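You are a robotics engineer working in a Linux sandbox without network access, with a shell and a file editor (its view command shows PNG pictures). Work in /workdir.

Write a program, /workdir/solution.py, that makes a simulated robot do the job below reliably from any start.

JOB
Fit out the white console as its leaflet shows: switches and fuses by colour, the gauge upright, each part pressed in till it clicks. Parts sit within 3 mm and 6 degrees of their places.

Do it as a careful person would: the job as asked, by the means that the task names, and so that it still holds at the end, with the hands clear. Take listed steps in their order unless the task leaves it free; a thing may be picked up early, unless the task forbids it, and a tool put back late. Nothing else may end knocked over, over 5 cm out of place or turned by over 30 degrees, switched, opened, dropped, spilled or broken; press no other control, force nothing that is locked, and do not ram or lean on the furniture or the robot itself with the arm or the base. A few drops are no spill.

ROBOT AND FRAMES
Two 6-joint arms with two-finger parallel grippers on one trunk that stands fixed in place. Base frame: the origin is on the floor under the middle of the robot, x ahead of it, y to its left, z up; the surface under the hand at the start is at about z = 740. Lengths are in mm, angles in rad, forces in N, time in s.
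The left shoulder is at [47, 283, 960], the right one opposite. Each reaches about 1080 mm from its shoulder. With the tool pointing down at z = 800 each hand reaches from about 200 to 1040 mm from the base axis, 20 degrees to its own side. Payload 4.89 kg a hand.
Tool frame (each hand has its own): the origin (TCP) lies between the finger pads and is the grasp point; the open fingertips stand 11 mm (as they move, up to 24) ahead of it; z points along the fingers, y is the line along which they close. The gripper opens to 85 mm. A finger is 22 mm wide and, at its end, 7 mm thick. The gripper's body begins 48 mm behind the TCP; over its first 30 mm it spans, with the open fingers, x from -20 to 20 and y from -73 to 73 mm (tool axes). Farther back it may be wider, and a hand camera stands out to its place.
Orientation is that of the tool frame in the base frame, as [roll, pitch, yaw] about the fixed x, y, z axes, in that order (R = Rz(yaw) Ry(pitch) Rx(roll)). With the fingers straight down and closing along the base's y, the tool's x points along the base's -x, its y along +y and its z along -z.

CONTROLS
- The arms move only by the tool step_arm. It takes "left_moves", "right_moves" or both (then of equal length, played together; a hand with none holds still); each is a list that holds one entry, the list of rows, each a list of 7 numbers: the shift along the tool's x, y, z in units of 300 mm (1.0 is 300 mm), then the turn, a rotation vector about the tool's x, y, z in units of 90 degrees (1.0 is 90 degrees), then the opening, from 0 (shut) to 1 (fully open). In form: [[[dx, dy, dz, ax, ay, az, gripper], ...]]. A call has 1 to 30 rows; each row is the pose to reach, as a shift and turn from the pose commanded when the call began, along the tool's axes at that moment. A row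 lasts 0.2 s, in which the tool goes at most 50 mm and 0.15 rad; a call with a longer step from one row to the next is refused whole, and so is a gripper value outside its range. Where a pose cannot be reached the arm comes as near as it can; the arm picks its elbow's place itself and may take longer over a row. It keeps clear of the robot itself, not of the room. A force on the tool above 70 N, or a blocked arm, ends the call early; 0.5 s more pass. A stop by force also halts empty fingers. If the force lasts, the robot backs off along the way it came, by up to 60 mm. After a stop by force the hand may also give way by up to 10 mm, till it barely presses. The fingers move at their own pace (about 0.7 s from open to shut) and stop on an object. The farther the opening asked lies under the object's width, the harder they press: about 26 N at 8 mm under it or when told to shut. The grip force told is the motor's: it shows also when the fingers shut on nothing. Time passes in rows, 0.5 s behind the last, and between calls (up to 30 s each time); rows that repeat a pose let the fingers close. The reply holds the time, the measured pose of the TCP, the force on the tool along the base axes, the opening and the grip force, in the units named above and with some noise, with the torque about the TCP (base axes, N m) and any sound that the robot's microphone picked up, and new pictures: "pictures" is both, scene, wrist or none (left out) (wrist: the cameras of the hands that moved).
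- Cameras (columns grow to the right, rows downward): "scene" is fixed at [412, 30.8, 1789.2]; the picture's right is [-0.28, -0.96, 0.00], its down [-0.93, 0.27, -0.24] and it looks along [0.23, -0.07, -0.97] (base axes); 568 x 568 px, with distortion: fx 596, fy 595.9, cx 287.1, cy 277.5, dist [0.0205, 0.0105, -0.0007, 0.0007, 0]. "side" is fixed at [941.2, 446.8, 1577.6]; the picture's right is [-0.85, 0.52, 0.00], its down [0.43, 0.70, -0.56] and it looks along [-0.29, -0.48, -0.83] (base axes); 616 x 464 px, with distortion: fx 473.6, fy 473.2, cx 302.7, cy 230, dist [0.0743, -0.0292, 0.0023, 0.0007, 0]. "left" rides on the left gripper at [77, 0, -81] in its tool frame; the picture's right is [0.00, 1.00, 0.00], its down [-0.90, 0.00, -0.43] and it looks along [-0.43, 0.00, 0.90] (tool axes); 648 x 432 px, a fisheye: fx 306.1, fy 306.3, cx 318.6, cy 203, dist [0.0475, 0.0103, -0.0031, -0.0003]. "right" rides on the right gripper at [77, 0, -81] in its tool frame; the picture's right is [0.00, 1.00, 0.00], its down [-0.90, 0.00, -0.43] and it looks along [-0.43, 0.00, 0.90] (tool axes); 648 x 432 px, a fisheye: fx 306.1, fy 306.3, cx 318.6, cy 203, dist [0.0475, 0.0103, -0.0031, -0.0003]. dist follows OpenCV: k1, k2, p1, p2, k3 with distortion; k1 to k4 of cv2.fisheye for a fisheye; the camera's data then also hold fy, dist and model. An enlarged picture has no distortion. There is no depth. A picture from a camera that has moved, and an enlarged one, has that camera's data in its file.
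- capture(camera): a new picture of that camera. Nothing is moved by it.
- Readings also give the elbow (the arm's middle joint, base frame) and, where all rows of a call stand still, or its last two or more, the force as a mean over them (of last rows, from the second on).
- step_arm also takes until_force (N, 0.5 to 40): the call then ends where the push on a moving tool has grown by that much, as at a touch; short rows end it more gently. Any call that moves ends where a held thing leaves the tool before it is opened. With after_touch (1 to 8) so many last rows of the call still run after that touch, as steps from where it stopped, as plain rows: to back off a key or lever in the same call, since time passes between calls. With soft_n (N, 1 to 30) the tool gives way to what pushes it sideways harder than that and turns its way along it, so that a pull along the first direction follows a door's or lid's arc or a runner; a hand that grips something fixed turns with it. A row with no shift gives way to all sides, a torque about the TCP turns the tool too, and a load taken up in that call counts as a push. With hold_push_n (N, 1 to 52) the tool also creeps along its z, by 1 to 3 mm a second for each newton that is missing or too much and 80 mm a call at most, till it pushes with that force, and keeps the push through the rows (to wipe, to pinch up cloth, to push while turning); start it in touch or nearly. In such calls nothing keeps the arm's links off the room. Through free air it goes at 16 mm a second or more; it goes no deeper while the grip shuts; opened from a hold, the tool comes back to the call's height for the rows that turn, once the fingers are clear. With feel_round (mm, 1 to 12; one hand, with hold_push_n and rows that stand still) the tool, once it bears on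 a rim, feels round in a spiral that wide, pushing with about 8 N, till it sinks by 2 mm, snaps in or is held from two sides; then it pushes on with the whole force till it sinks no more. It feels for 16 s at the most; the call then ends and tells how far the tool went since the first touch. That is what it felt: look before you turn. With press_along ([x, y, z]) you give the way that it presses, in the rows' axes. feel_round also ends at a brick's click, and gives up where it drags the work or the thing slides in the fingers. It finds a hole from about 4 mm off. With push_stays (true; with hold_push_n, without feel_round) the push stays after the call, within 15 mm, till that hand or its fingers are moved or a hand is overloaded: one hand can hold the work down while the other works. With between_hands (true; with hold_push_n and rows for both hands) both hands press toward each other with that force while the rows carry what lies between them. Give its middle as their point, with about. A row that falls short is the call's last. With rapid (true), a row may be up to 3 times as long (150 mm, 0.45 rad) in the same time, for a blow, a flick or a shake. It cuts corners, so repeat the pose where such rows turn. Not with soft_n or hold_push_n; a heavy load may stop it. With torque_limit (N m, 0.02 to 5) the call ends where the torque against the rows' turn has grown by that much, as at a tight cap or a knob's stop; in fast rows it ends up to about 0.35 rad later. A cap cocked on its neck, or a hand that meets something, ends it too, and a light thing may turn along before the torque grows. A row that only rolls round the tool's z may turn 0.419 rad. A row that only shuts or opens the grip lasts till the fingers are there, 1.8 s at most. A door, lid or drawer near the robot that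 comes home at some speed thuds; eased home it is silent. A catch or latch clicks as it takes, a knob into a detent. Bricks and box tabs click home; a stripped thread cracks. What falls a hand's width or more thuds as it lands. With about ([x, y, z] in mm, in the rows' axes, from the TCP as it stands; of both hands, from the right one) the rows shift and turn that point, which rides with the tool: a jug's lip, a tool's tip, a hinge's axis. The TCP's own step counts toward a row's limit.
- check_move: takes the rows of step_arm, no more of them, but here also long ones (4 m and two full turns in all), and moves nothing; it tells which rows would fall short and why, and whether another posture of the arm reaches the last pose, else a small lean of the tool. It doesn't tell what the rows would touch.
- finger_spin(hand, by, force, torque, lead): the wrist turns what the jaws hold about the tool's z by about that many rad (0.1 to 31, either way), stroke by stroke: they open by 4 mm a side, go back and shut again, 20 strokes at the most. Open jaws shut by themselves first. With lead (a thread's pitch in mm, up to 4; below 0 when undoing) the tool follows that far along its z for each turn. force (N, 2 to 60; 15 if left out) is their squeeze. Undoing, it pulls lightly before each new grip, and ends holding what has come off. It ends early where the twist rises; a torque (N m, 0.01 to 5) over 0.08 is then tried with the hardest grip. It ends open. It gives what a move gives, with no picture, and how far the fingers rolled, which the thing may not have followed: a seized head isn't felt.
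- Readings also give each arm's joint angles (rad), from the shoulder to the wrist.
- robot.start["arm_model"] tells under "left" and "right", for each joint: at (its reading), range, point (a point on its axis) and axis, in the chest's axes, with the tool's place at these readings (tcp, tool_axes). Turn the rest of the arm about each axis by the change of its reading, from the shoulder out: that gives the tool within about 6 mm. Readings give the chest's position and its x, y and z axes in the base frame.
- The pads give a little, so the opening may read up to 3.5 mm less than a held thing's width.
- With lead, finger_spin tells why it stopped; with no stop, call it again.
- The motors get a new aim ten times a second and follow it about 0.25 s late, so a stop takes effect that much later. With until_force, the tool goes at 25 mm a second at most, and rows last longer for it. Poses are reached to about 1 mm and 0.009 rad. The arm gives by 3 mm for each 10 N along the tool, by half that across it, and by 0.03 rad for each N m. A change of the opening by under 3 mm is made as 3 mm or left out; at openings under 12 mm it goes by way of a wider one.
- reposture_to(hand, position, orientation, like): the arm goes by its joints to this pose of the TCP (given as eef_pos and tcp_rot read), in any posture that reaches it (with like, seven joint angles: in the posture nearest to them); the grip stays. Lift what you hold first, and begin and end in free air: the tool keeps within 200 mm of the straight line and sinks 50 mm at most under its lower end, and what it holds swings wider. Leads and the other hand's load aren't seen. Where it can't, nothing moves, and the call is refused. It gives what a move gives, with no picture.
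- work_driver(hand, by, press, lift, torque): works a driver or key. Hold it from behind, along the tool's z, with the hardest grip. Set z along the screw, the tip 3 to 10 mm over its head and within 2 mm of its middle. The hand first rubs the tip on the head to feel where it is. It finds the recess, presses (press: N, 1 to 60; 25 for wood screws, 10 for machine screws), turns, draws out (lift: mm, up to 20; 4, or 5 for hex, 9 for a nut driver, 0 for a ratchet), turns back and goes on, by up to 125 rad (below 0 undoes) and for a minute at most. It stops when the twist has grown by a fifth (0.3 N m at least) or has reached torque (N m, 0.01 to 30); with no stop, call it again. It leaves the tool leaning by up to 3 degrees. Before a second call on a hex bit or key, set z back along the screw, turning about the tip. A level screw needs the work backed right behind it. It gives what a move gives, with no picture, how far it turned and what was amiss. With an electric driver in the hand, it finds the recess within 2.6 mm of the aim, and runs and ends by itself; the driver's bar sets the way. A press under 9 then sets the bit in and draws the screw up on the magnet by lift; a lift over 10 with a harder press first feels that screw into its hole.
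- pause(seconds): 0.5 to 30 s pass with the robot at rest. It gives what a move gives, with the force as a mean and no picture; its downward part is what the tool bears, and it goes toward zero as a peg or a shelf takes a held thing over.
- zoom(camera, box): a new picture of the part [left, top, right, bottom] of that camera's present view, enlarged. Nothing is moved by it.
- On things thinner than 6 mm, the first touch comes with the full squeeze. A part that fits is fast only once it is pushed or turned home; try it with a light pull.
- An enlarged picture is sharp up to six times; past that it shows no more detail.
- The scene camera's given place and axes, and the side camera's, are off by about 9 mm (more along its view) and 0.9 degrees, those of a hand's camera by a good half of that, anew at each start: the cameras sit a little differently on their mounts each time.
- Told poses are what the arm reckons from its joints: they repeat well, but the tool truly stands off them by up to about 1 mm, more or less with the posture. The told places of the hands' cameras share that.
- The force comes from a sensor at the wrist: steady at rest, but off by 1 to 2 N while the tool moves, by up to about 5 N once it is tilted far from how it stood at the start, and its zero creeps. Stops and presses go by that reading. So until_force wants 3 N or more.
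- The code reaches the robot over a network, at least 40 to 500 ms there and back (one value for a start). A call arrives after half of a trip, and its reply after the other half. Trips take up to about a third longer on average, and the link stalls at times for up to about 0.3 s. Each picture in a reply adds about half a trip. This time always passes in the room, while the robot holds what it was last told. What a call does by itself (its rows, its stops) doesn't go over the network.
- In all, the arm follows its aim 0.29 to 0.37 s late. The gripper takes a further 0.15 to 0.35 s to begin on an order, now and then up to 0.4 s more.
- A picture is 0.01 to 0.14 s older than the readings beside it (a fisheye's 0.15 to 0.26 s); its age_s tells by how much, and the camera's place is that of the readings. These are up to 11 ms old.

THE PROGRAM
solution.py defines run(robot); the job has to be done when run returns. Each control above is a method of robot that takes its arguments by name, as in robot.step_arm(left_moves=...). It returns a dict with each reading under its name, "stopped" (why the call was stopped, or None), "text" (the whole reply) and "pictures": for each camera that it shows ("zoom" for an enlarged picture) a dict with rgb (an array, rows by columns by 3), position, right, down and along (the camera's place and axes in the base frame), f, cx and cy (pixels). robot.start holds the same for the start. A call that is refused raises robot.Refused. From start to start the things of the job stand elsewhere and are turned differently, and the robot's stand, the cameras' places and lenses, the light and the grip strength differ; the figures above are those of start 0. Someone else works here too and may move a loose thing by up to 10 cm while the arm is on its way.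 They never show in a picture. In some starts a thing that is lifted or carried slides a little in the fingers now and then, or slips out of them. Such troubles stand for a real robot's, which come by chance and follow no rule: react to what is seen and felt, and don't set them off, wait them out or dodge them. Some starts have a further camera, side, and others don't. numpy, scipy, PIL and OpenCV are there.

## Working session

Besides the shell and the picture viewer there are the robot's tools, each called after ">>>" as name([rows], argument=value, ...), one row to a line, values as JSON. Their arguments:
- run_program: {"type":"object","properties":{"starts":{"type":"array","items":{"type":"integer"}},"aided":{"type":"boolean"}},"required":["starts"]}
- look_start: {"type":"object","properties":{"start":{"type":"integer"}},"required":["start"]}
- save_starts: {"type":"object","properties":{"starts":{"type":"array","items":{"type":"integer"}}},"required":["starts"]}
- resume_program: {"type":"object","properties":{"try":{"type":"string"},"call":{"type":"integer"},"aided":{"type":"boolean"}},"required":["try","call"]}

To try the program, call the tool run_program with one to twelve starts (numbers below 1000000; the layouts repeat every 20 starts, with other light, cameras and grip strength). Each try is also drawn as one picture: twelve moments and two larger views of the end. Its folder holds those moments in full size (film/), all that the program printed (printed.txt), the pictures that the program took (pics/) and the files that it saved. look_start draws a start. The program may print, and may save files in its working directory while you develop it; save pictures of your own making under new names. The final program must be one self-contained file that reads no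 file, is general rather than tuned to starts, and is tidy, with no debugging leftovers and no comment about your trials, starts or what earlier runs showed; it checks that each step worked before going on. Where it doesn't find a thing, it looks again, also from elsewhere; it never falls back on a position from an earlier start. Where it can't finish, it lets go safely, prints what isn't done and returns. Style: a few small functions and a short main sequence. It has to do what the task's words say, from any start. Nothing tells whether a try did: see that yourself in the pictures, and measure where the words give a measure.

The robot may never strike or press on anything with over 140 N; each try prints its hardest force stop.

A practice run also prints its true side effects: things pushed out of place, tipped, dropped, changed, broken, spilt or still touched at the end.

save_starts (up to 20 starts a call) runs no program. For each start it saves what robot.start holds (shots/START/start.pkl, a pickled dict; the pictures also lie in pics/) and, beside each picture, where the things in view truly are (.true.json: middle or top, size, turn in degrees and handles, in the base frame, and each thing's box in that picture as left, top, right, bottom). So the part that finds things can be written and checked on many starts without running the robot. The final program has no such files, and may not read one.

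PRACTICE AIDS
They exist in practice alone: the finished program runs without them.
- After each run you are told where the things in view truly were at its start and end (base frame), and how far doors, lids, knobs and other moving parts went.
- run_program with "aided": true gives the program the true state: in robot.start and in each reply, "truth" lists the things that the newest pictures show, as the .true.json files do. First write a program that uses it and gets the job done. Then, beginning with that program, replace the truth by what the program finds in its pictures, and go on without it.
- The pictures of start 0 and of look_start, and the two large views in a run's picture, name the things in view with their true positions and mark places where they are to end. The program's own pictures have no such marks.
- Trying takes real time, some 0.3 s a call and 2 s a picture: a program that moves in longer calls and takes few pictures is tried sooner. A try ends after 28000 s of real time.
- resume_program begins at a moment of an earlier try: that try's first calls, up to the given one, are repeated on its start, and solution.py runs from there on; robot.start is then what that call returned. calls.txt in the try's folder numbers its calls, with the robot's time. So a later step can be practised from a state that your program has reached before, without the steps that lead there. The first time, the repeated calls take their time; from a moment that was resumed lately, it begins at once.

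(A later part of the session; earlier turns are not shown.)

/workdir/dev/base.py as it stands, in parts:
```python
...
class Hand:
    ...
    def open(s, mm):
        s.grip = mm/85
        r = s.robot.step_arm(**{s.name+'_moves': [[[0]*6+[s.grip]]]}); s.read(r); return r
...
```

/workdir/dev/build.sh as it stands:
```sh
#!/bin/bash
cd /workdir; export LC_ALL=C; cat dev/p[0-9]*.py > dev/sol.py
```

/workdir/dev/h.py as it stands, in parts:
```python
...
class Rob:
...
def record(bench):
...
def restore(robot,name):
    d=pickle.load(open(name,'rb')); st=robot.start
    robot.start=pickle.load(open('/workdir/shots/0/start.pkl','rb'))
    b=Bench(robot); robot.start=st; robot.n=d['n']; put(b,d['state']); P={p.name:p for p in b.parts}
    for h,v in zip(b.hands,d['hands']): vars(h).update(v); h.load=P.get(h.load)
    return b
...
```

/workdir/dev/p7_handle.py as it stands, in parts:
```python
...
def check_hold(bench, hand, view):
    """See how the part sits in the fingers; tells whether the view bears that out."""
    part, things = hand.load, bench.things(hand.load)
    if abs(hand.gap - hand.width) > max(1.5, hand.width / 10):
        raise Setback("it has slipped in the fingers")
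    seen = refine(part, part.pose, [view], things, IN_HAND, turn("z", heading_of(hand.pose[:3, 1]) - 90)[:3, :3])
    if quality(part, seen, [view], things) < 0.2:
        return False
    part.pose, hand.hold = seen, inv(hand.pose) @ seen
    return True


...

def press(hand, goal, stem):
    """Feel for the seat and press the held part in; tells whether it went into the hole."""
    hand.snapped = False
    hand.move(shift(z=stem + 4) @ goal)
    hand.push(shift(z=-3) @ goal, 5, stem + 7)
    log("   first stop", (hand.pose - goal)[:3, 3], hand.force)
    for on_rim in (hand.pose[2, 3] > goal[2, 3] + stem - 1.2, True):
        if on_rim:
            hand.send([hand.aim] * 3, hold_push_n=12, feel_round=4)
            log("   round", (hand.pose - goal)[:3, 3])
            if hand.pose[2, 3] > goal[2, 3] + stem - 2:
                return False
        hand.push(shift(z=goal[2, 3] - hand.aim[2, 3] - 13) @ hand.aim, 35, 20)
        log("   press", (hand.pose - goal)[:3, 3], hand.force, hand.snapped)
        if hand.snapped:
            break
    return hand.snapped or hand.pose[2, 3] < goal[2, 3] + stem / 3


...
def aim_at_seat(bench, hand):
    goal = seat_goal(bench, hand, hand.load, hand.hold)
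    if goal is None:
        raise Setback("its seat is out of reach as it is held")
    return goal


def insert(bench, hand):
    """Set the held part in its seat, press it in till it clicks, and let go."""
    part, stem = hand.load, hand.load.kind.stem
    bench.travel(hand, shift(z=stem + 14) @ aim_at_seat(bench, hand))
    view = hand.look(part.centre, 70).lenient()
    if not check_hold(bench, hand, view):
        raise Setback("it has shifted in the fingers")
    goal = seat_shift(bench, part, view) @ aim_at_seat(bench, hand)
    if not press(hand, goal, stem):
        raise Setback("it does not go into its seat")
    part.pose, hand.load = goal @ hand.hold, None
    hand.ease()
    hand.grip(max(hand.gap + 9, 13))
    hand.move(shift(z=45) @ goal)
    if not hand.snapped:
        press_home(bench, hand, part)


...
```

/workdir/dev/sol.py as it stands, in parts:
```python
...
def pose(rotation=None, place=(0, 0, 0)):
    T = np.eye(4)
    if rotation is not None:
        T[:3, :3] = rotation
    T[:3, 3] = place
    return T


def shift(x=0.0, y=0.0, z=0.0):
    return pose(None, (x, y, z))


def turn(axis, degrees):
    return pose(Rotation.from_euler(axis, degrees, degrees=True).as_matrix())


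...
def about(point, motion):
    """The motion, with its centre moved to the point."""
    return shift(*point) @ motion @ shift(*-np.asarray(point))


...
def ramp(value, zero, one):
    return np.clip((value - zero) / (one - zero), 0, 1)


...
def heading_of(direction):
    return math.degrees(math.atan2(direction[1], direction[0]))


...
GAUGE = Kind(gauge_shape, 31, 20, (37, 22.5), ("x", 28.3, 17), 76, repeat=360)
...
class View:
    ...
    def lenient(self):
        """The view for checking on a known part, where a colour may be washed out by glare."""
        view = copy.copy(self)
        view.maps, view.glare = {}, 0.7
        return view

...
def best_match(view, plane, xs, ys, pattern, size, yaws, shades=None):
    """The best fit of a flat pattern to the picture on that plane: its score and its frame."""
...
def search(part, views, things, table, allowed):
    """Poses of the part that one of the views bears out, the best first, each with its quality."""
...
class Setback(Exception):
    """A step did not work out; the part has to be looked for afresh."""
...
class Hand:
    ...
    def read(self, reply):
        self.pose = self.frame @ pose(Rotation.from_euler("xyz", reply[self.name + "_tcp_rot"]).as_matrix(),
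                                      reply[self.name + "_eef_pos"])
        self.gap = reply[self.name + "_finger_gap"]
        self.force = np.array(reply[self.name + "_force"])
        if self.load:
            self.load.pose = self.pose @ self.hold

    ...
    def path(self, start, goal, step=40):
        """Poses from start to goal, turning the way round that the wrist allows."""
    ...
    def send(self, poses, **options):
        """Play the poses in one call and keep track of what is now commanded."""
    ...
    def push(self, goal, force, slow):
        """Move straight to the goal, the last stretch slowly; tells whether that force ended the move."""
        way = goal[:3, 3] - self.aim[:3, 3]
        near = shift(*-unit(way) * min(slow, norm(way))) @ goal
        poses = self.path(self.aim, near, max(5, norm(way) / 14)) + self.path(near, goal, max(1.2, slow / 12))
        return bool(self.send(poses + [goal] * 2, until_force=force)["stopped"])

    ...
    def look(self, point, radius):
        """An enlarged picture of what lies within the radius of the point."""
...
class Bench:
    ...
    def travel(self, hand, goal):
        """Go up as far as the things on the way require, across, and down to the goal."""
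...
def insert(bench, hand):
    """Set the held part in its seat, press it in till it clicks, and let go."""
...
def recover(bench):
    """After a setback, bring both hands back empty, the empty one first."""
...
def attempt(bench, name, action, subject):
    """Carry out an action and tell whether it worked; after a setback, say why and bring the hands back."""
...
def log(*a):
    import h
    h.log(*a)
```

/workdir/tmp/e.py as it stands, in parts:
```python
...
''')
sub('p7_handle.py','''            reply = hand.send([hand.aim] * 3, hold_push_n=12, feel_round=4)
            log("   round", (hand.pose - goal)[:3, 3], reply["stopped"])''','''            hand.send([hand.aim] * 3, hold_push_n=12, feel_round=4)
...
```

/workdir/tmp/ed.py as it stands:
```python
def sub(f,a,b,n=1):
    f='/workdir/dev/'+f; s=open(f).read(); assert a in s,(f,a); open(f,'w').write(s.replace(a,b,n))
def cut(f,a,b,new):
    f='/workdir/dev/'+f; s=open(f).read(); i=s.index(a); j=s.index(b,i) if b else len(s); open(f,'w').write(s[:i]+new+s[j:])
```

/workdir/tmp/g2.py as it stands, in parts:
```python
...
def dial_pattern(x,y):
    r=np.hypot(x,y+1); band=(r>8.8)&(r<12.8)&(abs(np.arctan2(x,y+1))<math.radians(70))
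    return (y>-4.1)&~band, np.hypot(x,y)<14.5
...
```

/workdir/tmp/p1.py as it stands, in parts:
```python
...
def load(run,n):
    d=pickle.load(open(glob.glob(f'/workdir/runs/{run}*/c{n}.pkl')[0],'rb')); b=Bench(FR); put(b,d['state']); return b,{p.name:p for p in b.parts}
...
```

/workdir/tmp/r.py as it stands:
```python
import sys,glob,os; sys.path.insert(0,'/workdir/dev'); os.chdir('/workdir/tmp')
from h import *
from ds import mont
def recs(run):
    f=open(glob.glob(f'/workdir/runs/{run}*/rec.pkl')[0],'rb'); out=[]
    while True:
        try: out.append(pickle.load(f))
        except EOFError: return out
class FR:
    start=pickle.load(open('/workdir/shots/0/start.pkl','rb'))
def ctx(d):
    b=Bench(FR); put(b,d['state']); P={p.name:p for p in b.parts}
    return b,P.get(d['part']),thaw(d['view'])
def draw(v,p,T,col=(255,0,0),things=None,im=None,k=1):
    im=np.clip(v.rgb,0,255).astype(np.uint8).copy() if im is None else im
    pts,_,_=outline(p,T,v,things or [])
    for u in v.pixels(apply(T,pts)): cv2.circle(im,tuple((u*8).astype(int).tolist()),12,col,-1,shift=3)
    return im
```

View /workdir/tmp/g2.png

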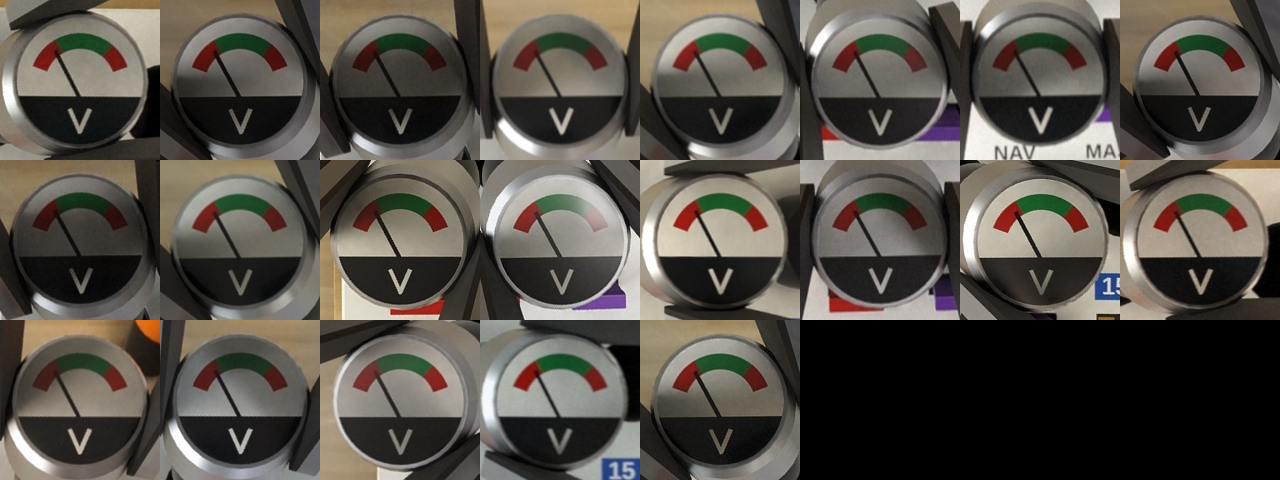

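```bash
cd /workdir && sed -n 345,385p runs/020_start74/calls.txt; cat tmp/lg.py
```

```text
345 736.7 s step_arm
346 738.8 s step_arm
347 738.8 s zoom
348 740.7 s step_arm
349 740.8 s zoom
350 749.1 s step_arm
351 749.2 s zoom
352 753.7 s step_arm
353 755.9 s step_arm
354 761.0 s step_arm
355 763.6 s step_arm
356 763.6 s zoom
357 765.3 s step_arm
358 768.3 s step_arm
359 771.7 s step_arm
360 772.6 s step_arm
361 773.9 s step_arm
362 775.4 s step_arm
363 778.6 s step_arm
364 778.7 s zoom
365 780.5 s step_arm
366 780.6 s zoom
367 788.3 s step_arm
368 788.4 s zoom
369 792.8 s step_arm
370 794.3 s step_arm
371 798.1 s step_arm
372 798.1 s zoom
373 799.8 s step_arm
374 803.0 s step_arm
375 806.2 s step_arm
376 807.1 s step_arm
377 808.4 s step_arm
378 809.9 s step_arm
379 813.0 s step_arm
380 813.0 s zoom
381 815.5 s step_arm
382 815.5 s zoom
383 819.5 s step_arm
384 819.6 s zoom
385 824.1 s step_arm
import sys,glob,re
for f in sorted(glob.glob(f'/workdir/runs/{sys.argv[1]}*/log.txt')):
    print('==',f.split('/')[-2]); blocks=re.split(r'\n(?=\[\d+\] t=)',re.sub(r'.* q worth.*\n','',open(f).read())); last=None
    if 'missing []' not in blocks[0]: print(blocks[0])
    for b in blocks[1:]:
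        L=b.split('\n'); q=re.search(r'inspect ([\d.]+)',b)
        odd=re.search('SETBACK|WRONG|DROP|drag|OFF|round|relocate|Trace|top press|heard|stopped',b) or len(sys.argv)>2 and (' q ' in b or q and float(q[1])<.75)
        key=re.sub(r'[\d.\-\s]+','',b)
        if odd and key!=last:
            print(re.sub(r'array|; the commanded.*| +(?= )','',b)[:900].rstrip())
        last=key if odd else None
```

```bash
cd /workdir && cat > solution.py <<'E'
import math
def run(robot):
    s=robot.start
    side=min(('left','right'),key=lambda n:s[n+'_eef_pos'][2]); print(side,s[side+'_eef_pos'],s[side+'_tcp_rot'],s[side+'_finger_gap'])
    def go(rows,**k):
        r=robot.step_arm(**{side+'_moves':[rows]},pictures='wrist',**k)
        t=[t for t in r.get('truth') or [] if 'gauge' in t['name']]
        print(r[side+'_eef_pos'],r[side+'_tcp_rot'],r[side+'_finger_gap'],r[side+'_force'],r[side+'_wrist_torque'],r['stopped'],[l for l in r['text'].split('\n') if 'heard' in l],t and (t[0]['centre'],t[0]['yaw']))
        return r
    o=46/85
    go([[0,0,z/300,0,0,0,o] for z in (10,20,30,36,40,43,44,44,44)],until_force=5)
    go([[0,0,0,0,0,0,0]])
    for k in range(5):
        go([[0,0,0,0,0,a/90,0] for a in (1,2,2,2)],torque_limit=0.3)
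    go([[0,0,0,0,0,0,o]])
    go([[0,0,-z/300,0,0,0,o] for z in (20,44,44)])
    go([[0,0,z/300,0,0,0,o] for z in (10,20,30,36,40,43,44,44,44)],until_force=5)
    go([[0,0,0,0,0,0,0]])
    for k in range(6):
        go([[0,0,-z/300,0,0,0,0] for z in (1,2,2,2)])
E
```

```text
(no output)
```

>>> resume_program(try="020_start74", call=362, aided=true)

```text
start 74: the program ran to its end; ended at 804 s after 17 calls; force stops 0; side effects: helm gauge is still touched; picture: runs/021_start74/film.png
truly, at the start (base frame, mm): green rocker switch middle [494.0, 164.0, 752.0], turned 66.0 degrees; white rocker switch middle [482.0, -21.0, 752.0], turned 81.0 degrees; red rocker switch middle [613.0, 213.0, 757.0], turned -51.0 degrees; blue rocker switch middle [445.0, 242.0, 752.0], turned -108.0 degrees; yellow rocker switch middle [499.0, 307.0, 752.0], turned -93.0 degrees; red fuse middle [660.0, 332.0, 745.0], turned -99.0 degrees; purple fuse middle [772.0, 117.0, 742.0], turned -56.0 degrees; blue fuse middle [691.0, 267.0, 762.0], turned -88.0 degrees; yellow fuse middle [689.0, 306.0, 762.0], turned -88.0 degrees; green fuse middle [766.0, 221.0, 742.0], turned 26.0 degrees; volt gauge middle [664.0, -233.0, 755.0], turned 89.0 degrees; black power outlet middle [492.0, -202.0, 756.0], turned 133.0 degrees; blue dust cap middle [546.0, -277.0, 750.0], turned -171.0 degrees; orange horn button middle [762.0, -77.0, 757.0], turned 121.0 degrees; grey battery switch middle [795.0, -387.0, 763.0], turned -44.0 degrees; red battery key middle [463.0, -283.0, 748.0], turned 75.0 degrees
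truly, at the end (base frame, mm): green rocker switch middle [584.0, 84.0, 782.0], turned -90.0 degrees; white rocker switch middle [584.0, 47.0, 782.0], turned -90.0 degrees; red rocker switch middle [584.0, 10.0, 781.0], turned -90.0 degrees; blue rocker switch middle [584.0, -27.0, 781.0], turned -90.0 degrees; yellow rocker switch middle [584.0, -64.0, 780.0], turned -90.0 degrees; red fuse middle [639.0, 84.0, 786.0], turned 90.0 degrees; purple fuse middle [639.0, 47.0, 785.0], turned 90.0 degrees; blue fuse middle [639.0, 10.0, 785.0], turned -90.0 degrees; yellow fuse middle [639.0, -26.0, 784.0], turned -90.0 degrees; green fuse middle [639.0, -64.0, 784.0], turned 90.0 degrees; volt gauge middle [687.0, 75.0, 785.0], turned -80.0 degrees; black power outlet middle [492.0, -202.0, 756.0], turned 133.0 degrees; blue dust cap middle [546.0, -277.0, 750.0], turned -171.0 degrees; orange horn button middle [762.0, -77.0, 757.0], turned 121.0 degrees; grey battery switch middle [795.0, -387.0, 763.0], turned -44.0 degrees; red battery key middle [463.0, -283.0, 748.0], turned 75.0 degrees
.14, -0.029, -0.005] 36.4 [0.2, -0.2, 0.5] [0.02, 0.04, 0.06] None [] ([686.0, 76.0, 776.0], -80.0)
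[687.5, 76.2, 805.7] [3.14, -0.029, -0.012] 36.4 [0.2, -0.4, 0.3] [0.02, 0.01, -0.07] stopped in row 3 (right hand): the torque grew by the amount asked; the commanded pose is now the measured one [] ([686.0, 76.0, 776.0], -80.0)
[687.5, 76.2, 805.7] [3.14, -0.03, -0.019] 36.4 [0.1, 0.0, 0.5] [-0.03, 0.02, -0.05] stopped in row 4 (right hand): the torque grew by the amount asked; the commanded pose is now the measured one [] ([686.0, 76.0, 776.0], -80.0)
[687.5, 76.1, 805.7] [3.14, -0.03, -0.026] 36.4 [-0.2, 0.1, 0.3] [-0.02, -0.01, -0.03] stopped in row 4 (right hand): the torque grew by the amount asked; the commanded pose is now the measured one [] ([686.0, 76.0, 776.0], -80.0)
[687.5, 76.1, 805.7] [3.14, -0.03, -0.031] 36.4 [-0.1, -0.5, 0.8] [0.07, 0.0, -0.01] stopped in row 3 (right hand): the torque grew by the amount asked; the commanded pose is now the measured one [] ([686.0, 76.0, 776.0], -80.0)
[687.5, 76.1, 805.7] [3.14, -0.03, -0.037] 36.4 [0.1, -0.3, 0.1] [0.04, 0.02, 0.0] stopped in row 3 (right hand): the torque grew by the amount asked; the commanded pose is now the measured one [] ([686.0, 76.0, 776.0], -80.0)
[687.5, 76.2, 805.7] [3.14, -0.03, -0.037] 46.0 [-0.1, -0.7, 0.1] [0.1, -0.01, 0.05] None [] ([686.0, 76.0, 776.0], -80.0)
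[686.3, 76.0, 849.0] [3.14, -0.03, -0.037] 46.0 [0.5, -0.1, -0.4] [0.02, 0.05, 0.04] None [] ([686.0, 76.0, 776.0], -80.0)
[687.2, 76.4, 805.2] [3.14, -0.03, -0.037] 46.0 [0.2, -0.7, 0.3] [0.13, 0.06, 0.05] None [] ([686.0, 76.0, 776.0], -80.0)
[687.2, 76.3, 805.5] [3.138, -0.03, -0.037] 36.4 [0.0, -0.2, -0.1] [0.03, 0.02, 0.04] None [] ([686.0, 76.0, 776.0], -80.0)
[687.2, 76.3, 805.5] [3.138, -0.03, -0.037] 36.4 [-0.1, -0.1, -5.3] [0.06, -0.01, 0.04] None [] ([686.0, 76.0, 776.0], -80.0)
[687.4, 76.1, 807.1] [-3.139, -0.031, -0.037] 36.4 [-0.8, -1.2, -7.2] [0.1, -0.03, 0.04] None [] ([687.0, 76.0, 777.0], -80.0)
[687.4, 75.9, 808.9] [-3.138, -0.033, -0.037] 36.4 [-1.1, -2.0, -8.7] [0.3, -0.08, 0.03] None [] ([687.0, 75.0, 779.0], -80.0)
[687.4, 75.9, 811.0] [-3.138, -0.033, -0.037] 36.4 [-1.1, -1.8, -9.5] [0.3, -0.07, 0.04] None [] ([687.0, 75.0, 781.0], -80.0)
[687.5, 75.9, 812.5] [-3.136, -0.031, -0.037] 36.4 [-1.9, -1.2, -9.1] [0.25, -0.18, 0.07] None [] ([687.0, 75.0, 783.0], -80.0)
[687.2, 75.8, 814.8] [-3.136, -0.03, -0.035] 36.4 [-3.5, -1.8, -8.1] [0.33, -0.09, 0.11] None [] ([687.0, 75.0, 785.0], -80.0)
```

```bash
cd /workdir && python - <<'E'
import glob,re
for f in sorted(glob.glob('runs/01[379]_*/log.txt')):
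    blocks=re.split(r'\n(?=\[\d+\] t=)',open(f).read())
    for b in blocks:
        if 'white gauge' in b.split('\n')[0] and 'first stop' in b:
            print(f.split('/')[1],' | '.join(re.sub(' +',' ',l) for l in b.split('\n') if re.search('first stop|press|round',l)))
E
python - <<'E'
import glob,re,numpy as np
# in-hand corrections by kind
for f in sorted(glob.glob('/workdir/runs/01[379]_*/log.txt')):
    L=[l for l in open(f) if 'q check_hold' in l]
    if len(L)>2: print(f.split('/')[-2],len(L)); [print('    ',re.sub(' +',' ',l.rstrip())) for l in L[:7]]
E
```

```text
013_start23  first stop [0.48 0.06 1.52] [ 0.2 -0.1 1.6] |  press [0.68 0.26 0.22] [-3.7 -4. 23.2] True
013_start31  first stop [ 0.05 -0.02 1.3 ] [-0.2 0.3 1.2] |  press [-0.15 -0.02 -0.1 ] [-6.8 2.5 26.5] True
013_start32  first stop [ 0.08 -0.15 1.49] [0.1 1.5 1.3] |  press [ 0.28 -0.15 -0.31] [-6.1 -3. 24. ] True
013_start34  first stop [-0.2 -0.28 16.51] [ 0.1 -0.2 -0.4] |  press [ 0.4 0.02 -1.79] [-4.5 -4.2 22.7] True
013_start35  first stop [-0.4 0.34 21.46] [ 0.6 0.1 -0.1] |  round [-0.7 -0.46 3.86] stopped in row 3 (left hand): it sank and bears again, or is held from two sides; the commanded pose is now the measured one |  press [ 0.2 0.04 -1.84] [-7. 2. 23.4] True
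013_start38  first stop [-0.08 -0.1 1.37] [0. 0. 1.1] |  press [ 0.42 0. -1.13] [-5.3 -3.4 21.8] True
017_start42  first stop [-0.13 -0.27 1.99] [0.3 0.6 1.4] |  press [ 0.07 -0.17 0.49] [-7.3 -4.5 29.3] True
017_start44  first stop [0.29 0.04 2.07] [ 0.4 -0.1 1. ] |  press [0.49 0.34 0.67] [-5.5 -4.1 25.1] True
017_start45  first stop [ 0.07 -0.4 16.29] [1.2 0.8 0.3] |  press [ 0.37 -0.7 0.19] [-6.3 1.7 25.3] True
017_start46  first stop [ 0.23 -0.13 1.58] [0.3 1.2 0.9] |  press [-0.07 -0.13 0.28] [-5.6 -2.9 25.8] True
017_start47  first stop [ 0.22 -0.26 1.3 ] [-0.3 -0.2 0.8] |  press [ 0.12 0.04 -0.1 ] [-5.7 -4.6 24.4] True
017_start48  first stop [0.15 0.57 1.54] [-0.2 -0.3 0.5] |  press [-0.05 0.47 0.24] [-6.3 -4. 23.8] True
019_start49  first stop [ 0.32 -0.39 1.64] [1. 1.1 0.3] |  press [ 0.22 -0.09 0.24] [-4. -3.8 22.2] True
019_start50  first stop [ 0.31 -0.07 1.68] [-1.5 -1.3 1. ] |  press [ 0.21 -0.27 0.18] [-6.8 -5.5 23.5] True
019_start53  first stop [-0.3 -0.12 1.7 ] [-0.7 -0.6 0.8] |  press [ 0.1 -0.12 0.3 ] [-6.7 -5. 25.6] True
019_start56  first stop [0.77 0.13 2. ] [0.8 0.8 1.3] |  press [0.37 0.03 0.7 ] [-4.4 -3.2 24.4] True
019_start57  first stop [0.1 0.15 1.96] [0.5 0.6 1.8] |  press [ 0.1 -0.05 0.66] [-6.4 -3.5 27.1] True
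019_start59  first stop [ 0.68 -0.15 1.32] [-0.9 0.5 1.8] |  press [ 0.28 -0.15 -0.08] [-6.3 -4.1 24.3] True
013_start23 4
      [129] q check_hold green fuse 0.52 [ 0.04 -0.1 0.09 0.03 -0. -0. ]
      [159] q check_hold purple fuse 0.61 [-0.01 0.55 2.47 -0.02 -0. -0. ]
      [213] q check_hold yellow fuse 0.34 [ 0.05 -0.05 0.1 0.02 -0. -0. ]
      [226] q check_hold yellow fuse 0.57 [ 0.58 0.03 0. 0. -0. -0. ]
013_start32 3
      [214] q check_hold yellow fuse 0.4 [ 0.09 0. -0.07 0. 0. -0. ]
      [262] q check_hold yellow fuse 0.44 [ 0.13 0.01 -0.05 0. 0. -0. ]
      [281] q check_hold yellow fuse 0.46 [ 0.49 -0.01 -0.01 -0. 0.01 0. ]
013_start35 4
      [100] q check_hold yellow fuse 0.42 [ 0.37 -0. 0.05 -0. 0. 0. ]
      [184] q check_hold yellow fuse 0.53 [-0.01 0.12 0.47 -0. 0. -0. ]
      [435] q check_hold green rocker 0.73 [-1.62 0.01 -0.86 0. -0.02 -0. ]
      [581] q check_hold white gauge 0.8 [ 1.22 -2.03 -0.96 -0.02 -0.01 -0.02]
017_start44 4
      [190] q check_hold purple fuse 0.56 [ 0.02 -0.75 -0.42 0.05 -0. -0. ]
      [221] q check_hold yellow fuse 0.41 [ 0.02 -1.02 -1.08 0. -0. -0. ]
      [235] q check_hold yellow fuse 0.44 [-0.09 -0. -0.4 -0. -0. -0. ]
      [298] q check_hold red rocker 0.89 [-0.17 0.08 -2.12 -0. 0.01 0. ]
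017_start45 6
      [91] q check_hold yellow fuse 0.55 [ 0.05 -0.15 -0.03 0.02 -0. -0. ]
      [105] q check_hold yellow fuse 0.33 [ 0.12 0.01 -0.18 -0. 0. -0. ]
      [202] q check_hold green fuse 0.47 [-0.17 -0. 0.64 -0. -0. -0. ]
      [529] q check_hold yellow rocker 0.97 [-0.05 0.03 -2.62 -0. -0.01 -0. ]
      [644] q check_hold grey battery switch 0.4 [ 0.01 -0.28 -0.28 -0.01 -0. -0. ]
      [687] q check_hold red key 0.85 [ 1.54 -0.01 -5.37 -0. -0.02 0. ]
017_start47 3
      [219] q check_hold yellow fuse 0.24 [ 0.01 -0.92 -1.07 0. -0. -0. ]
      [248] q check_hold yellow fuse 0.23 [ 0.04 -1.07 -1.02 0.02 -0. -0. ]
      [261] q check_hold yellow fuse 0.54 [-0.06 -0. -0.37 -0. -0. -0. ]
019_start49 8
      [88] q check_hold red fuse 0.59 [ 0.01 -0.87 -0.75 0.01 0. 0. ]
      [137] q check_hold purple fuse 0.55 [ 0.04 -0.86 -0.54 0.03 -0. -0. ]
      [212] q check_hold yellow fuse 0.5 [ 0.02 -1.19 -1.1 0.01 0. 0. ]
      [226] q check_hold yellow fuse 0.57 [-0.07 -0. -0.06 -0. -0. 0. ]
      [259] q check_hold green fuse 0.54 [ 0. -1.21 -1.12 0.01 0. 0. ]
      [316] q check_hold green rocker 0.95 [ 0.34 0.05 -3.56 -0. 0.02 -0. ]
      [446] q check_hold yellow rocker 0.76 [ 1.93 0.02 -0.29 -0. -0.01 0. ]
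019_start57 3
      [88] q check_hold purple fuse 0.55 [ 0.01 -0.01 -0.34 -0. -0. 0. ]
      [150] q check_hold yellow fuse 0.44 [ 0.05 0.37 0.41 0.01 -0. -0. ]
      [194] q check_hold green fuse 0.56 [-0.01 -0.01 -0.34 -0. 0. 0. ]
019_start59 3
      [223] q check_hold purple fuse 0.65 [ 0.05 1.31 1.23 -0.01 -0. -0. ]
      [358] q check_hold red rocker 0.92 [ 1.55 0.01 -1.71 -0. 0.05 0. ]
      [563] q check_hold black outlet 0.95 [-0.09 0.03 1.25 0. -0.01 0. ]
```

```bash
cd /workdir && cat > tmp/g3.py <<'E'
from r import *
D=[]
for f in sorted(glob.glob('/workdir/runs/01[1-9]_*/rec.pkl')):
    for d in recs(f.split('/')[-2]):
        if d['part']=='white gauge' and d['fn'] in('insert','take') and d['truth'].get('volt gauge'):
            b,p,v=ctx(d)
            if p.pose[2,2]>.9: D.append((d['fn'],p,v,d['truth']['volt gauge']['yaw']))
def pat0(x,y):
    band=(abs(np.hypot(x,y+1)-10.8)<2)&(abs(np.arctan2(x,y+1))<1.22)
    return (y>-4.1)&~band, np.hypot(x,y)<14.5
def pat1(x,y):
    band=(abs(np.hypot(x,y+1)-10.8)<2)&(abs(np.arctan2(x,y+1))<1.22)
    return ramp(y,-4.4,-3.8)*~band, np.hypot(x,y)<14.5
def pat2(x,y):
    band=(abs(np.hypot(x,y+1)-10.8)<2)&(abs(np.arctan2(x,y+1))<1.22)
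    return ramp(y,-4.4,-3.8)*~band, (np.hypot(x,y)<14.5)&(y>-7)
for name,pat,sh in (('0',pat0,lambda v:None),('0log',pat0,lambda v:np.log(v.rgb.min(2)+10)),('1',pat1,lambda v:None),('1log',pat1,lambda v:np.log(v.rgb.min(2)+10)),('2log',pat2,lambda v:np.log(v.rgb.min(2)+10))):
    E={'insert':[],'take':[]}
    for fn,p,v,yaw in D:
        span=np.arange(-18,18.1,0.4); face=p.pose@turn('z',np.random.uniform(-20,20))@shift(z=31)
        for yaws in (range(0,360,6),np.arange(-5,5.1,0.5)): s,face=best_match(v,face,span,span,pat,14.8,yaws,sh(v))
        E[fn].append((math.remainder(heading_of(face[:3,0])-yaw,360),s))
    for k,e in E.items(): e=np.array(e); print(name,k,'mean %.2f sd %.2f max %.2f  minscore %.2f'%(e[:,0].mean(),e[:,0].std(),abs(e[:,0]).max(),e[:,1].min()))
E
python tmp/g3.py
```

```text
0 insert mean -0.31 sd 0.55 max 1.61  minscore 0.69
0 take mean -0.04 sd 0.43 max 0.85  minscore 0.88
0log insert mean -0.29 sd 0.50 max 1.11  minscore 0.73
0log take mean -0.07 sd 0.38 max 1.07  minscore 0.88
1 insert mean -0.36 sd 0.56 max 1.25  minscore 0.69
1 take mean -0.04 sd 0.39 max 0.82  minscore 0.88
1log insert mean -0.15 sd 0.42 max 1.14  minscore 0.73
1log take mean -0.07 sd 0.46 max 0.87  minscore 0.88
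2log insert mean -0.24 sd 0.45 max 0.92  minscore 0.66
2log take mean -0.07 sd 0.29 max 0.64  minscore 0.90
```

```bash
cd /workdir/tmp && python - <<'E'
from ed import *
sub('p7_handle.py','''def press(hand, goal, stem):
    """Feel for the seat and press the held part in; tells whether it went into the hole."""
    hand.snapped = False
''','''def dial_pattern(x, y):
    scale = (abs(np.hypot(x, y + 1) - 10.8) < 2) & (abs(np.arctan2(x, y + 1)) < 1.22)
    return (y > -4.1) & ~scale, np.hypot(x, y) < 14.5


def read_dial(hand, view):
    """See how far the held gauge has turned in the fingers, and take that into account."""
    gauge, span, shades = hand.load, np.arange(-18, 18.1, 0.4), np.log(view.rgb.min(2) + 10)
    face = gauge.pose @ shift(z=GAUGE.height)
    for yaws in (range(0, 360, 6), np.arange(-5, 5.1, 0.5)):
        score, face = best_match(view, face, span, span, dial_pattern, 14.8, yaws, shades)
    if score < 0.58:
        raise Setback("its dial cannot be read")
    hand.hold = hand.hold @ turn("z", heading_of((inv(gauge.pose) @ face)[:3, 0]))
    gauge.pose = hand.pose @ hand.hold


def set_upright(bench, hand):
    """Turn the gauge in its hole till its dial stands upright: once it has clicked, it is fast."""
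    gauge = hand.load
    for _ in range(4):
        read_dial(hand, hand.look(gauge.centre, 35))
        off = heading_of((inv(bench.console.pose @ gauge.seat) @ gauge.pose)[:3, 0])
        log("   dial", round(off, 1))
        if abs(off) < 1.8:
            return
        goal = about(gauge.centre, turn("z", -off)) @ hand.aim
        hand.send(hand.path(hand.aim, goal) + [goal] * 2, torque_limit=0.3)
    raise Setback("it does not stand upright")


def press(bench, hand, goal):
    """Feel for the seat and press the held part in; tells whether it went into the hole."""
    stem, hand.snapped = hand.load.kind.stem, False
''')
sub('p7_handle.py','''                return False
        hand.push(shift(z=goal''','''                return False
        if hand.load.kind is GAUGE and not hand.snapped:
            set_upright(bench, hand)
        hand.push(shift(z=goal''')
sub('p7_handle.py','''    part, stem = hand.load, hand.load.kind.stem
    bench.travel(hand, shift(z=stem + 14) @ aim_at_seat(bench, hand))
    view = hand.look(part.centre, 70).lenient()
''','''    part = hand.load
    bench.travel(hand, shift(z=part.kind.stem + 14) @ aim_at_seat(bench, hand))
    view = hand.look(part.centre, 70).lenient()
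    if part.kind is GAUGE:
        read_dial(hand, view)
''')
sub('p7_handle.py','if not press(hand, goal, stem):','if not press(bench, hand, goal):')
E
cd /workdir && dev/build.sh && sed -n '/^def insert/,/^def put_down/p' dev/p7_handle.py; awk 'length>120{print FILENAME": "FNR": "length}' dev/p[0-8]*.py; ls runs/013_start34 | head -50; grep -n "gauge" runs/013_start34/log.txt runs/013_start35/log.txt
```

```text
def insert(bench, hand):
    """Set the held part in its seat, press it in till it clicks, and let go."""
    part = hand.load
    bench.travel(hand, shift(z=part.kind.stem + 14) @ aim_at_seat(bench, hand))
    view = hand.look(part.centre, 70).lenient()
    if part.kind is GAUGE:
        read_dial(hand, view)
    if not check_hold(bench, hand, view):
        raise Setback("it has shifted in the fingers")
    goal = seat_shift(bench, part, view) @ aim_at_seat(bench, hand)
    if not press(bench, hand, goal):
        raise Setback("it does not go into its seat")
    part.pose, hand.load = goal @ hand.hold, None
    hand.ease()
    hand.grip(max(hand.gap + 9, 13))
    hand.move(shift(z=45) @ goal)
    if not hand.snapped:
        press_home(bench, hand, part)


def put_down(bench, hand):
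dev/p2_parts.py: 49: 122
dev/p2_parts.py: 103: 128
dev/p3x_find.py: 33: 121
dev/p3x_find.py: 57: 121
dev/p3x_find.py: 82: 121
dev/p3x_find.py: 152: 122
dev/p4_hand.py: 20: 121
dev/p5_bench.py: 50: 124
dev/p6_plan.py: 30: 121
dev/p6_plan.py: 60: 124
dev/p6_plan.py: 106: 124
dev/p6_plan.py: 113: 126
dev/p6_plan.py: 130: 127
dev/p7_handle.py: 88: 130
dev/p7_handle.py: 96: 126
dev/p7_handle.py: 121: 122
dev/p7_handle.py: 182: 125
dev/p8_main.py: 30: 126
c101.pkl
c131.pkl
c161.pkl
c193.pkl
c222.pkl
c252.pkl
c269.pkl
c300.pkl
c331.pkl
c348.pkl
c365.pkl
c381.pkl
c398.pkl
c429.pkl
c44.pkl
c56.pkl
c69.pkl
c85.pkl
calls.txt
film
film.png
log.txt
pics
printed.txt
ready.pkl
rec.pkl
solution.py
runs/013_start34/log.txt:55:[331] t=757.8 white gauge ('upright', array([ 662.91, -233.14,  756.  ]))
runs/013_start35/log.txt:89:[569] t=1323.8 white gauge ('upright', array([684.09, -71.64, 755.4 ]))
runs/013_start35/log.txt:92:   [581] q check_hold white gauge 0.8 [ 1.22 -2.03 -0.96 -0.02 -0.01 -0.02]
```

```bash
cd /workdir && cat dev/t1.py; cat > solution.py <<'E'
import sys; sys.path.insert(0,'/workdir/dev')
import h
from h import *
def run(robot):
    robot=Rob(robot); b=restore(robot,'/workdir/runs/013_start34/c331.pkl'); record(b)
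    r0=sol.read_dial; n=[0]
    def rd(hand,view):
        r0(hand,view); n[0]+=1
        if n[0]==1: hand.hold=hand.hold@turn('z',12); hand.load.pose=hand.pose@hand.hold
    sol.read_dial=rd
    g=[p for p in b.parts if p.kind is GAUGE][0]
    sol.attempt(b,g.name,sol.fit,g); sol.recover(b)
    print(open('log.txt').read())
E
```

```text
import sys; sys.path.insert(0,'/workdir/dev')
from h import *
def run(robot):
    robot=Rob(robot); t0=time.time()
    bench=Bench(robot); get_ready(bench); save(bench,'ready.pkl'); record(bench)
    P={p.name:p for p in bench.parts}
    for n in ['yellow fuse','purple fuse','blue rocker','white rocker','white gauge','black outlet','orange horn button','grey battery switch','red key','blue cap']:
        p=P[n]; log(n,lie(p,p.pose))
        try:
            inspect(bench,bench.hands[int(p.centre[1]<0)],p)
            g=best(fitting_grips(bench,p)); up=lie(p,p.pose)=='upright'
            if not g: log('no grip'); continue
            take(bench,p,g); h=g.hand; log('   gap',h.gap,g.width,(h.pose-g.pose)[:3,3])
            if not up: h=hand_over(bench,h); log('   gap',h.gap)
            insert(bench,h); p.fitted=True
            robot.capture(camera=h.name)
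            log('   truth',robot.truth.get(tname(p)),'seat',p.centre)
        except Exception: log(traceback.format_exc()); break
    print(time.time()-t0)
```

>>> resume_program(try="013_start34", call=331, aided=true)

```text
start 34: the program ran to its end; ended at 811 s after 25 calls; force stops 1, the hardest at 70 N; side effects: none; picture: runs/022_start34/film.png
truly, at the start (base frame, mm): green rocker switch middle [494.0, 164.0, 752.0], turned 66.0 degrees; white rocker switch middle [482.0, -21.0, 752.0], turned 81.0 degrees; red rocker switch middle [613.0, 213.0, 757.0], turned -51.0 degrees; blue rocker switch middle [445.0, 242.0, 752.0], turned -108.0 degrees; yellow rocker switch middle [499.0, 307.0, 752.0], turned -93.0 degrees; red fuse middle [660.0, 332.0, 745.0], turned -99.0 degrees; purple fuse middle [772.0, 117.0, 742.0], turned -56.0 degrees; blue fuse middle [691.0, 267.0, 762.0], turned -88.0 degrees; yellow fuse middle [689.0, 306.0, 762.0], turned -88.0 degrees; green fuse middle [766.0, 221.0, 742.0], turned 26.0 degrees; volt gauge middle [664.0, -233.0, 755.0], turned 89.0 degrees; black power outlet middle [492.0, -202.0, 756.0], turned 133.0 degrees; blue dust cap middle [546.0, -277.0, 750.0], turned -171.0 degrees; orange horn button middle [762.0, -77.0, 757.0], turned 121.0 degrees; grey battery switch middle [795.0, -387.0, 763.0], turned -44.0 degrees; red battery key middle [463.0, -283.0, 748.0], turned 75.0 degrees
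truly, at the end (base frame, mm): green rocker switch middle [584.0, 83.0, 777.0], turned -90.0 degrees; white rocker switch middle [584.0, 46.0, 777.0], turned -90.0 degrees; red rocker switch middle [584.0, 9.0, 777.0], turned -90.0 degrees; blue rocker switch middle [585.0, -28.0, 777.0], turned -90.0 degrees; yellow rocker switch middle [585.0, -65.0, 777.0], turned -90.0 degrees; red fuse middle [639.0, 83.0, 779.0], turned 90.0 degrees; purple fuse middle [639.0, 46.0, 779.0], turned 90.0 degrees; blue fuse middle [639.0, 9.0, 779.0], turned -90.0 degrees; yellow fuse middle [640.0, -28.0, 779.0], turned -90.0 degrees; green fuse middle [640.0, -64.0, 779.0], turned 90.0 degrees; volt gauge middle [687.0, 74.0, 776.0], turned -89.0 degrees; black power outlet middle [492.0, -202.0, 756.0], turned 133.0 degrees; blue dust cap middle [546.0, -277.0, 750.0], turned -171.0 degrees; orange horn button middle [762.0, -77.0, 757.0], turned 121.0 degrees; grey battery switch middle [795.0, -387.0, 763.0], turned -44.0 degrees; red battery key middle [463.0, -283.0, 748.0], turned 75.0 degrees
   inspect 0.88 2
   [342] q check_hold white gauge 0.58 [ 0.07  0.29  1.15 -0.02  0.   -0.  ]
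   first stop [ 0.27 -0.11  2.65] [ 0.5 -0.1  1.1]
   dial -11.3
   dial -1.0
   press [ 0.97 -0.51 -0.55] [-5.1 -4.4 24.8] True
```

```bash
cd /workdir && cat runs/022_start34/log.txt; grep -n "70\|stopped" runs/013_start34/log.txt | grep -v "^.*t=" | head; tail -28 runs/022_start34/calls.txt; ls runs/022_start34
```

```text
   inspect 0.88 2
   [342] q check_hold white gauge 0.58 [ 0.07  0.29  1.15 -0.02  0.   -0.  ]
   first stop [ 0.27 -0.11  2.65] [ 0.5 -0.1  1.1]
   dial -11.3
   dial -1.0
   press [ 0.97 -0.51 -0.55] [-5.1 -4.4 24.8] True
15:      [84] 221.4 stopped in row 1 (left hand): the force on the tool passed its limit at 70 N (the readings are from after the stop); the commanded pose is now the measured one []
329 754.5 s step_arm
330 756.3 s step_arm
331 757.8 s step_arm
332 759.9 s step_arm
333 760.1 s zoom
334 762.1 s step_arm
335 762.3 s zoom
336 769.9 s step_arm
337 770.0 s zoom
338 774.8 s step_arm
339 776.8 s step_arm
340 782.0 s step_arm
341 784.1 s step_arm
342 784.3 s zoom
343 786.7 s step_arm
344 790.0 s step_arm
345 790.2 s zoom
346 792.2 s step_arm
347 792.4 s zoom
348 796.0 s step_arm
349 797.0 s step_arm
350 798.4 s step_arm
351 799.9 s step_arm
352 801.3 s step_arm
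353 802.7 s step_arm
354 804.2 s step_arm
355 809.5 s step_arm
356 810.8 s step_arm
calls.txt
film
film.png
log.txt
pics
printed.txt
rec.pkl
solution.py
```

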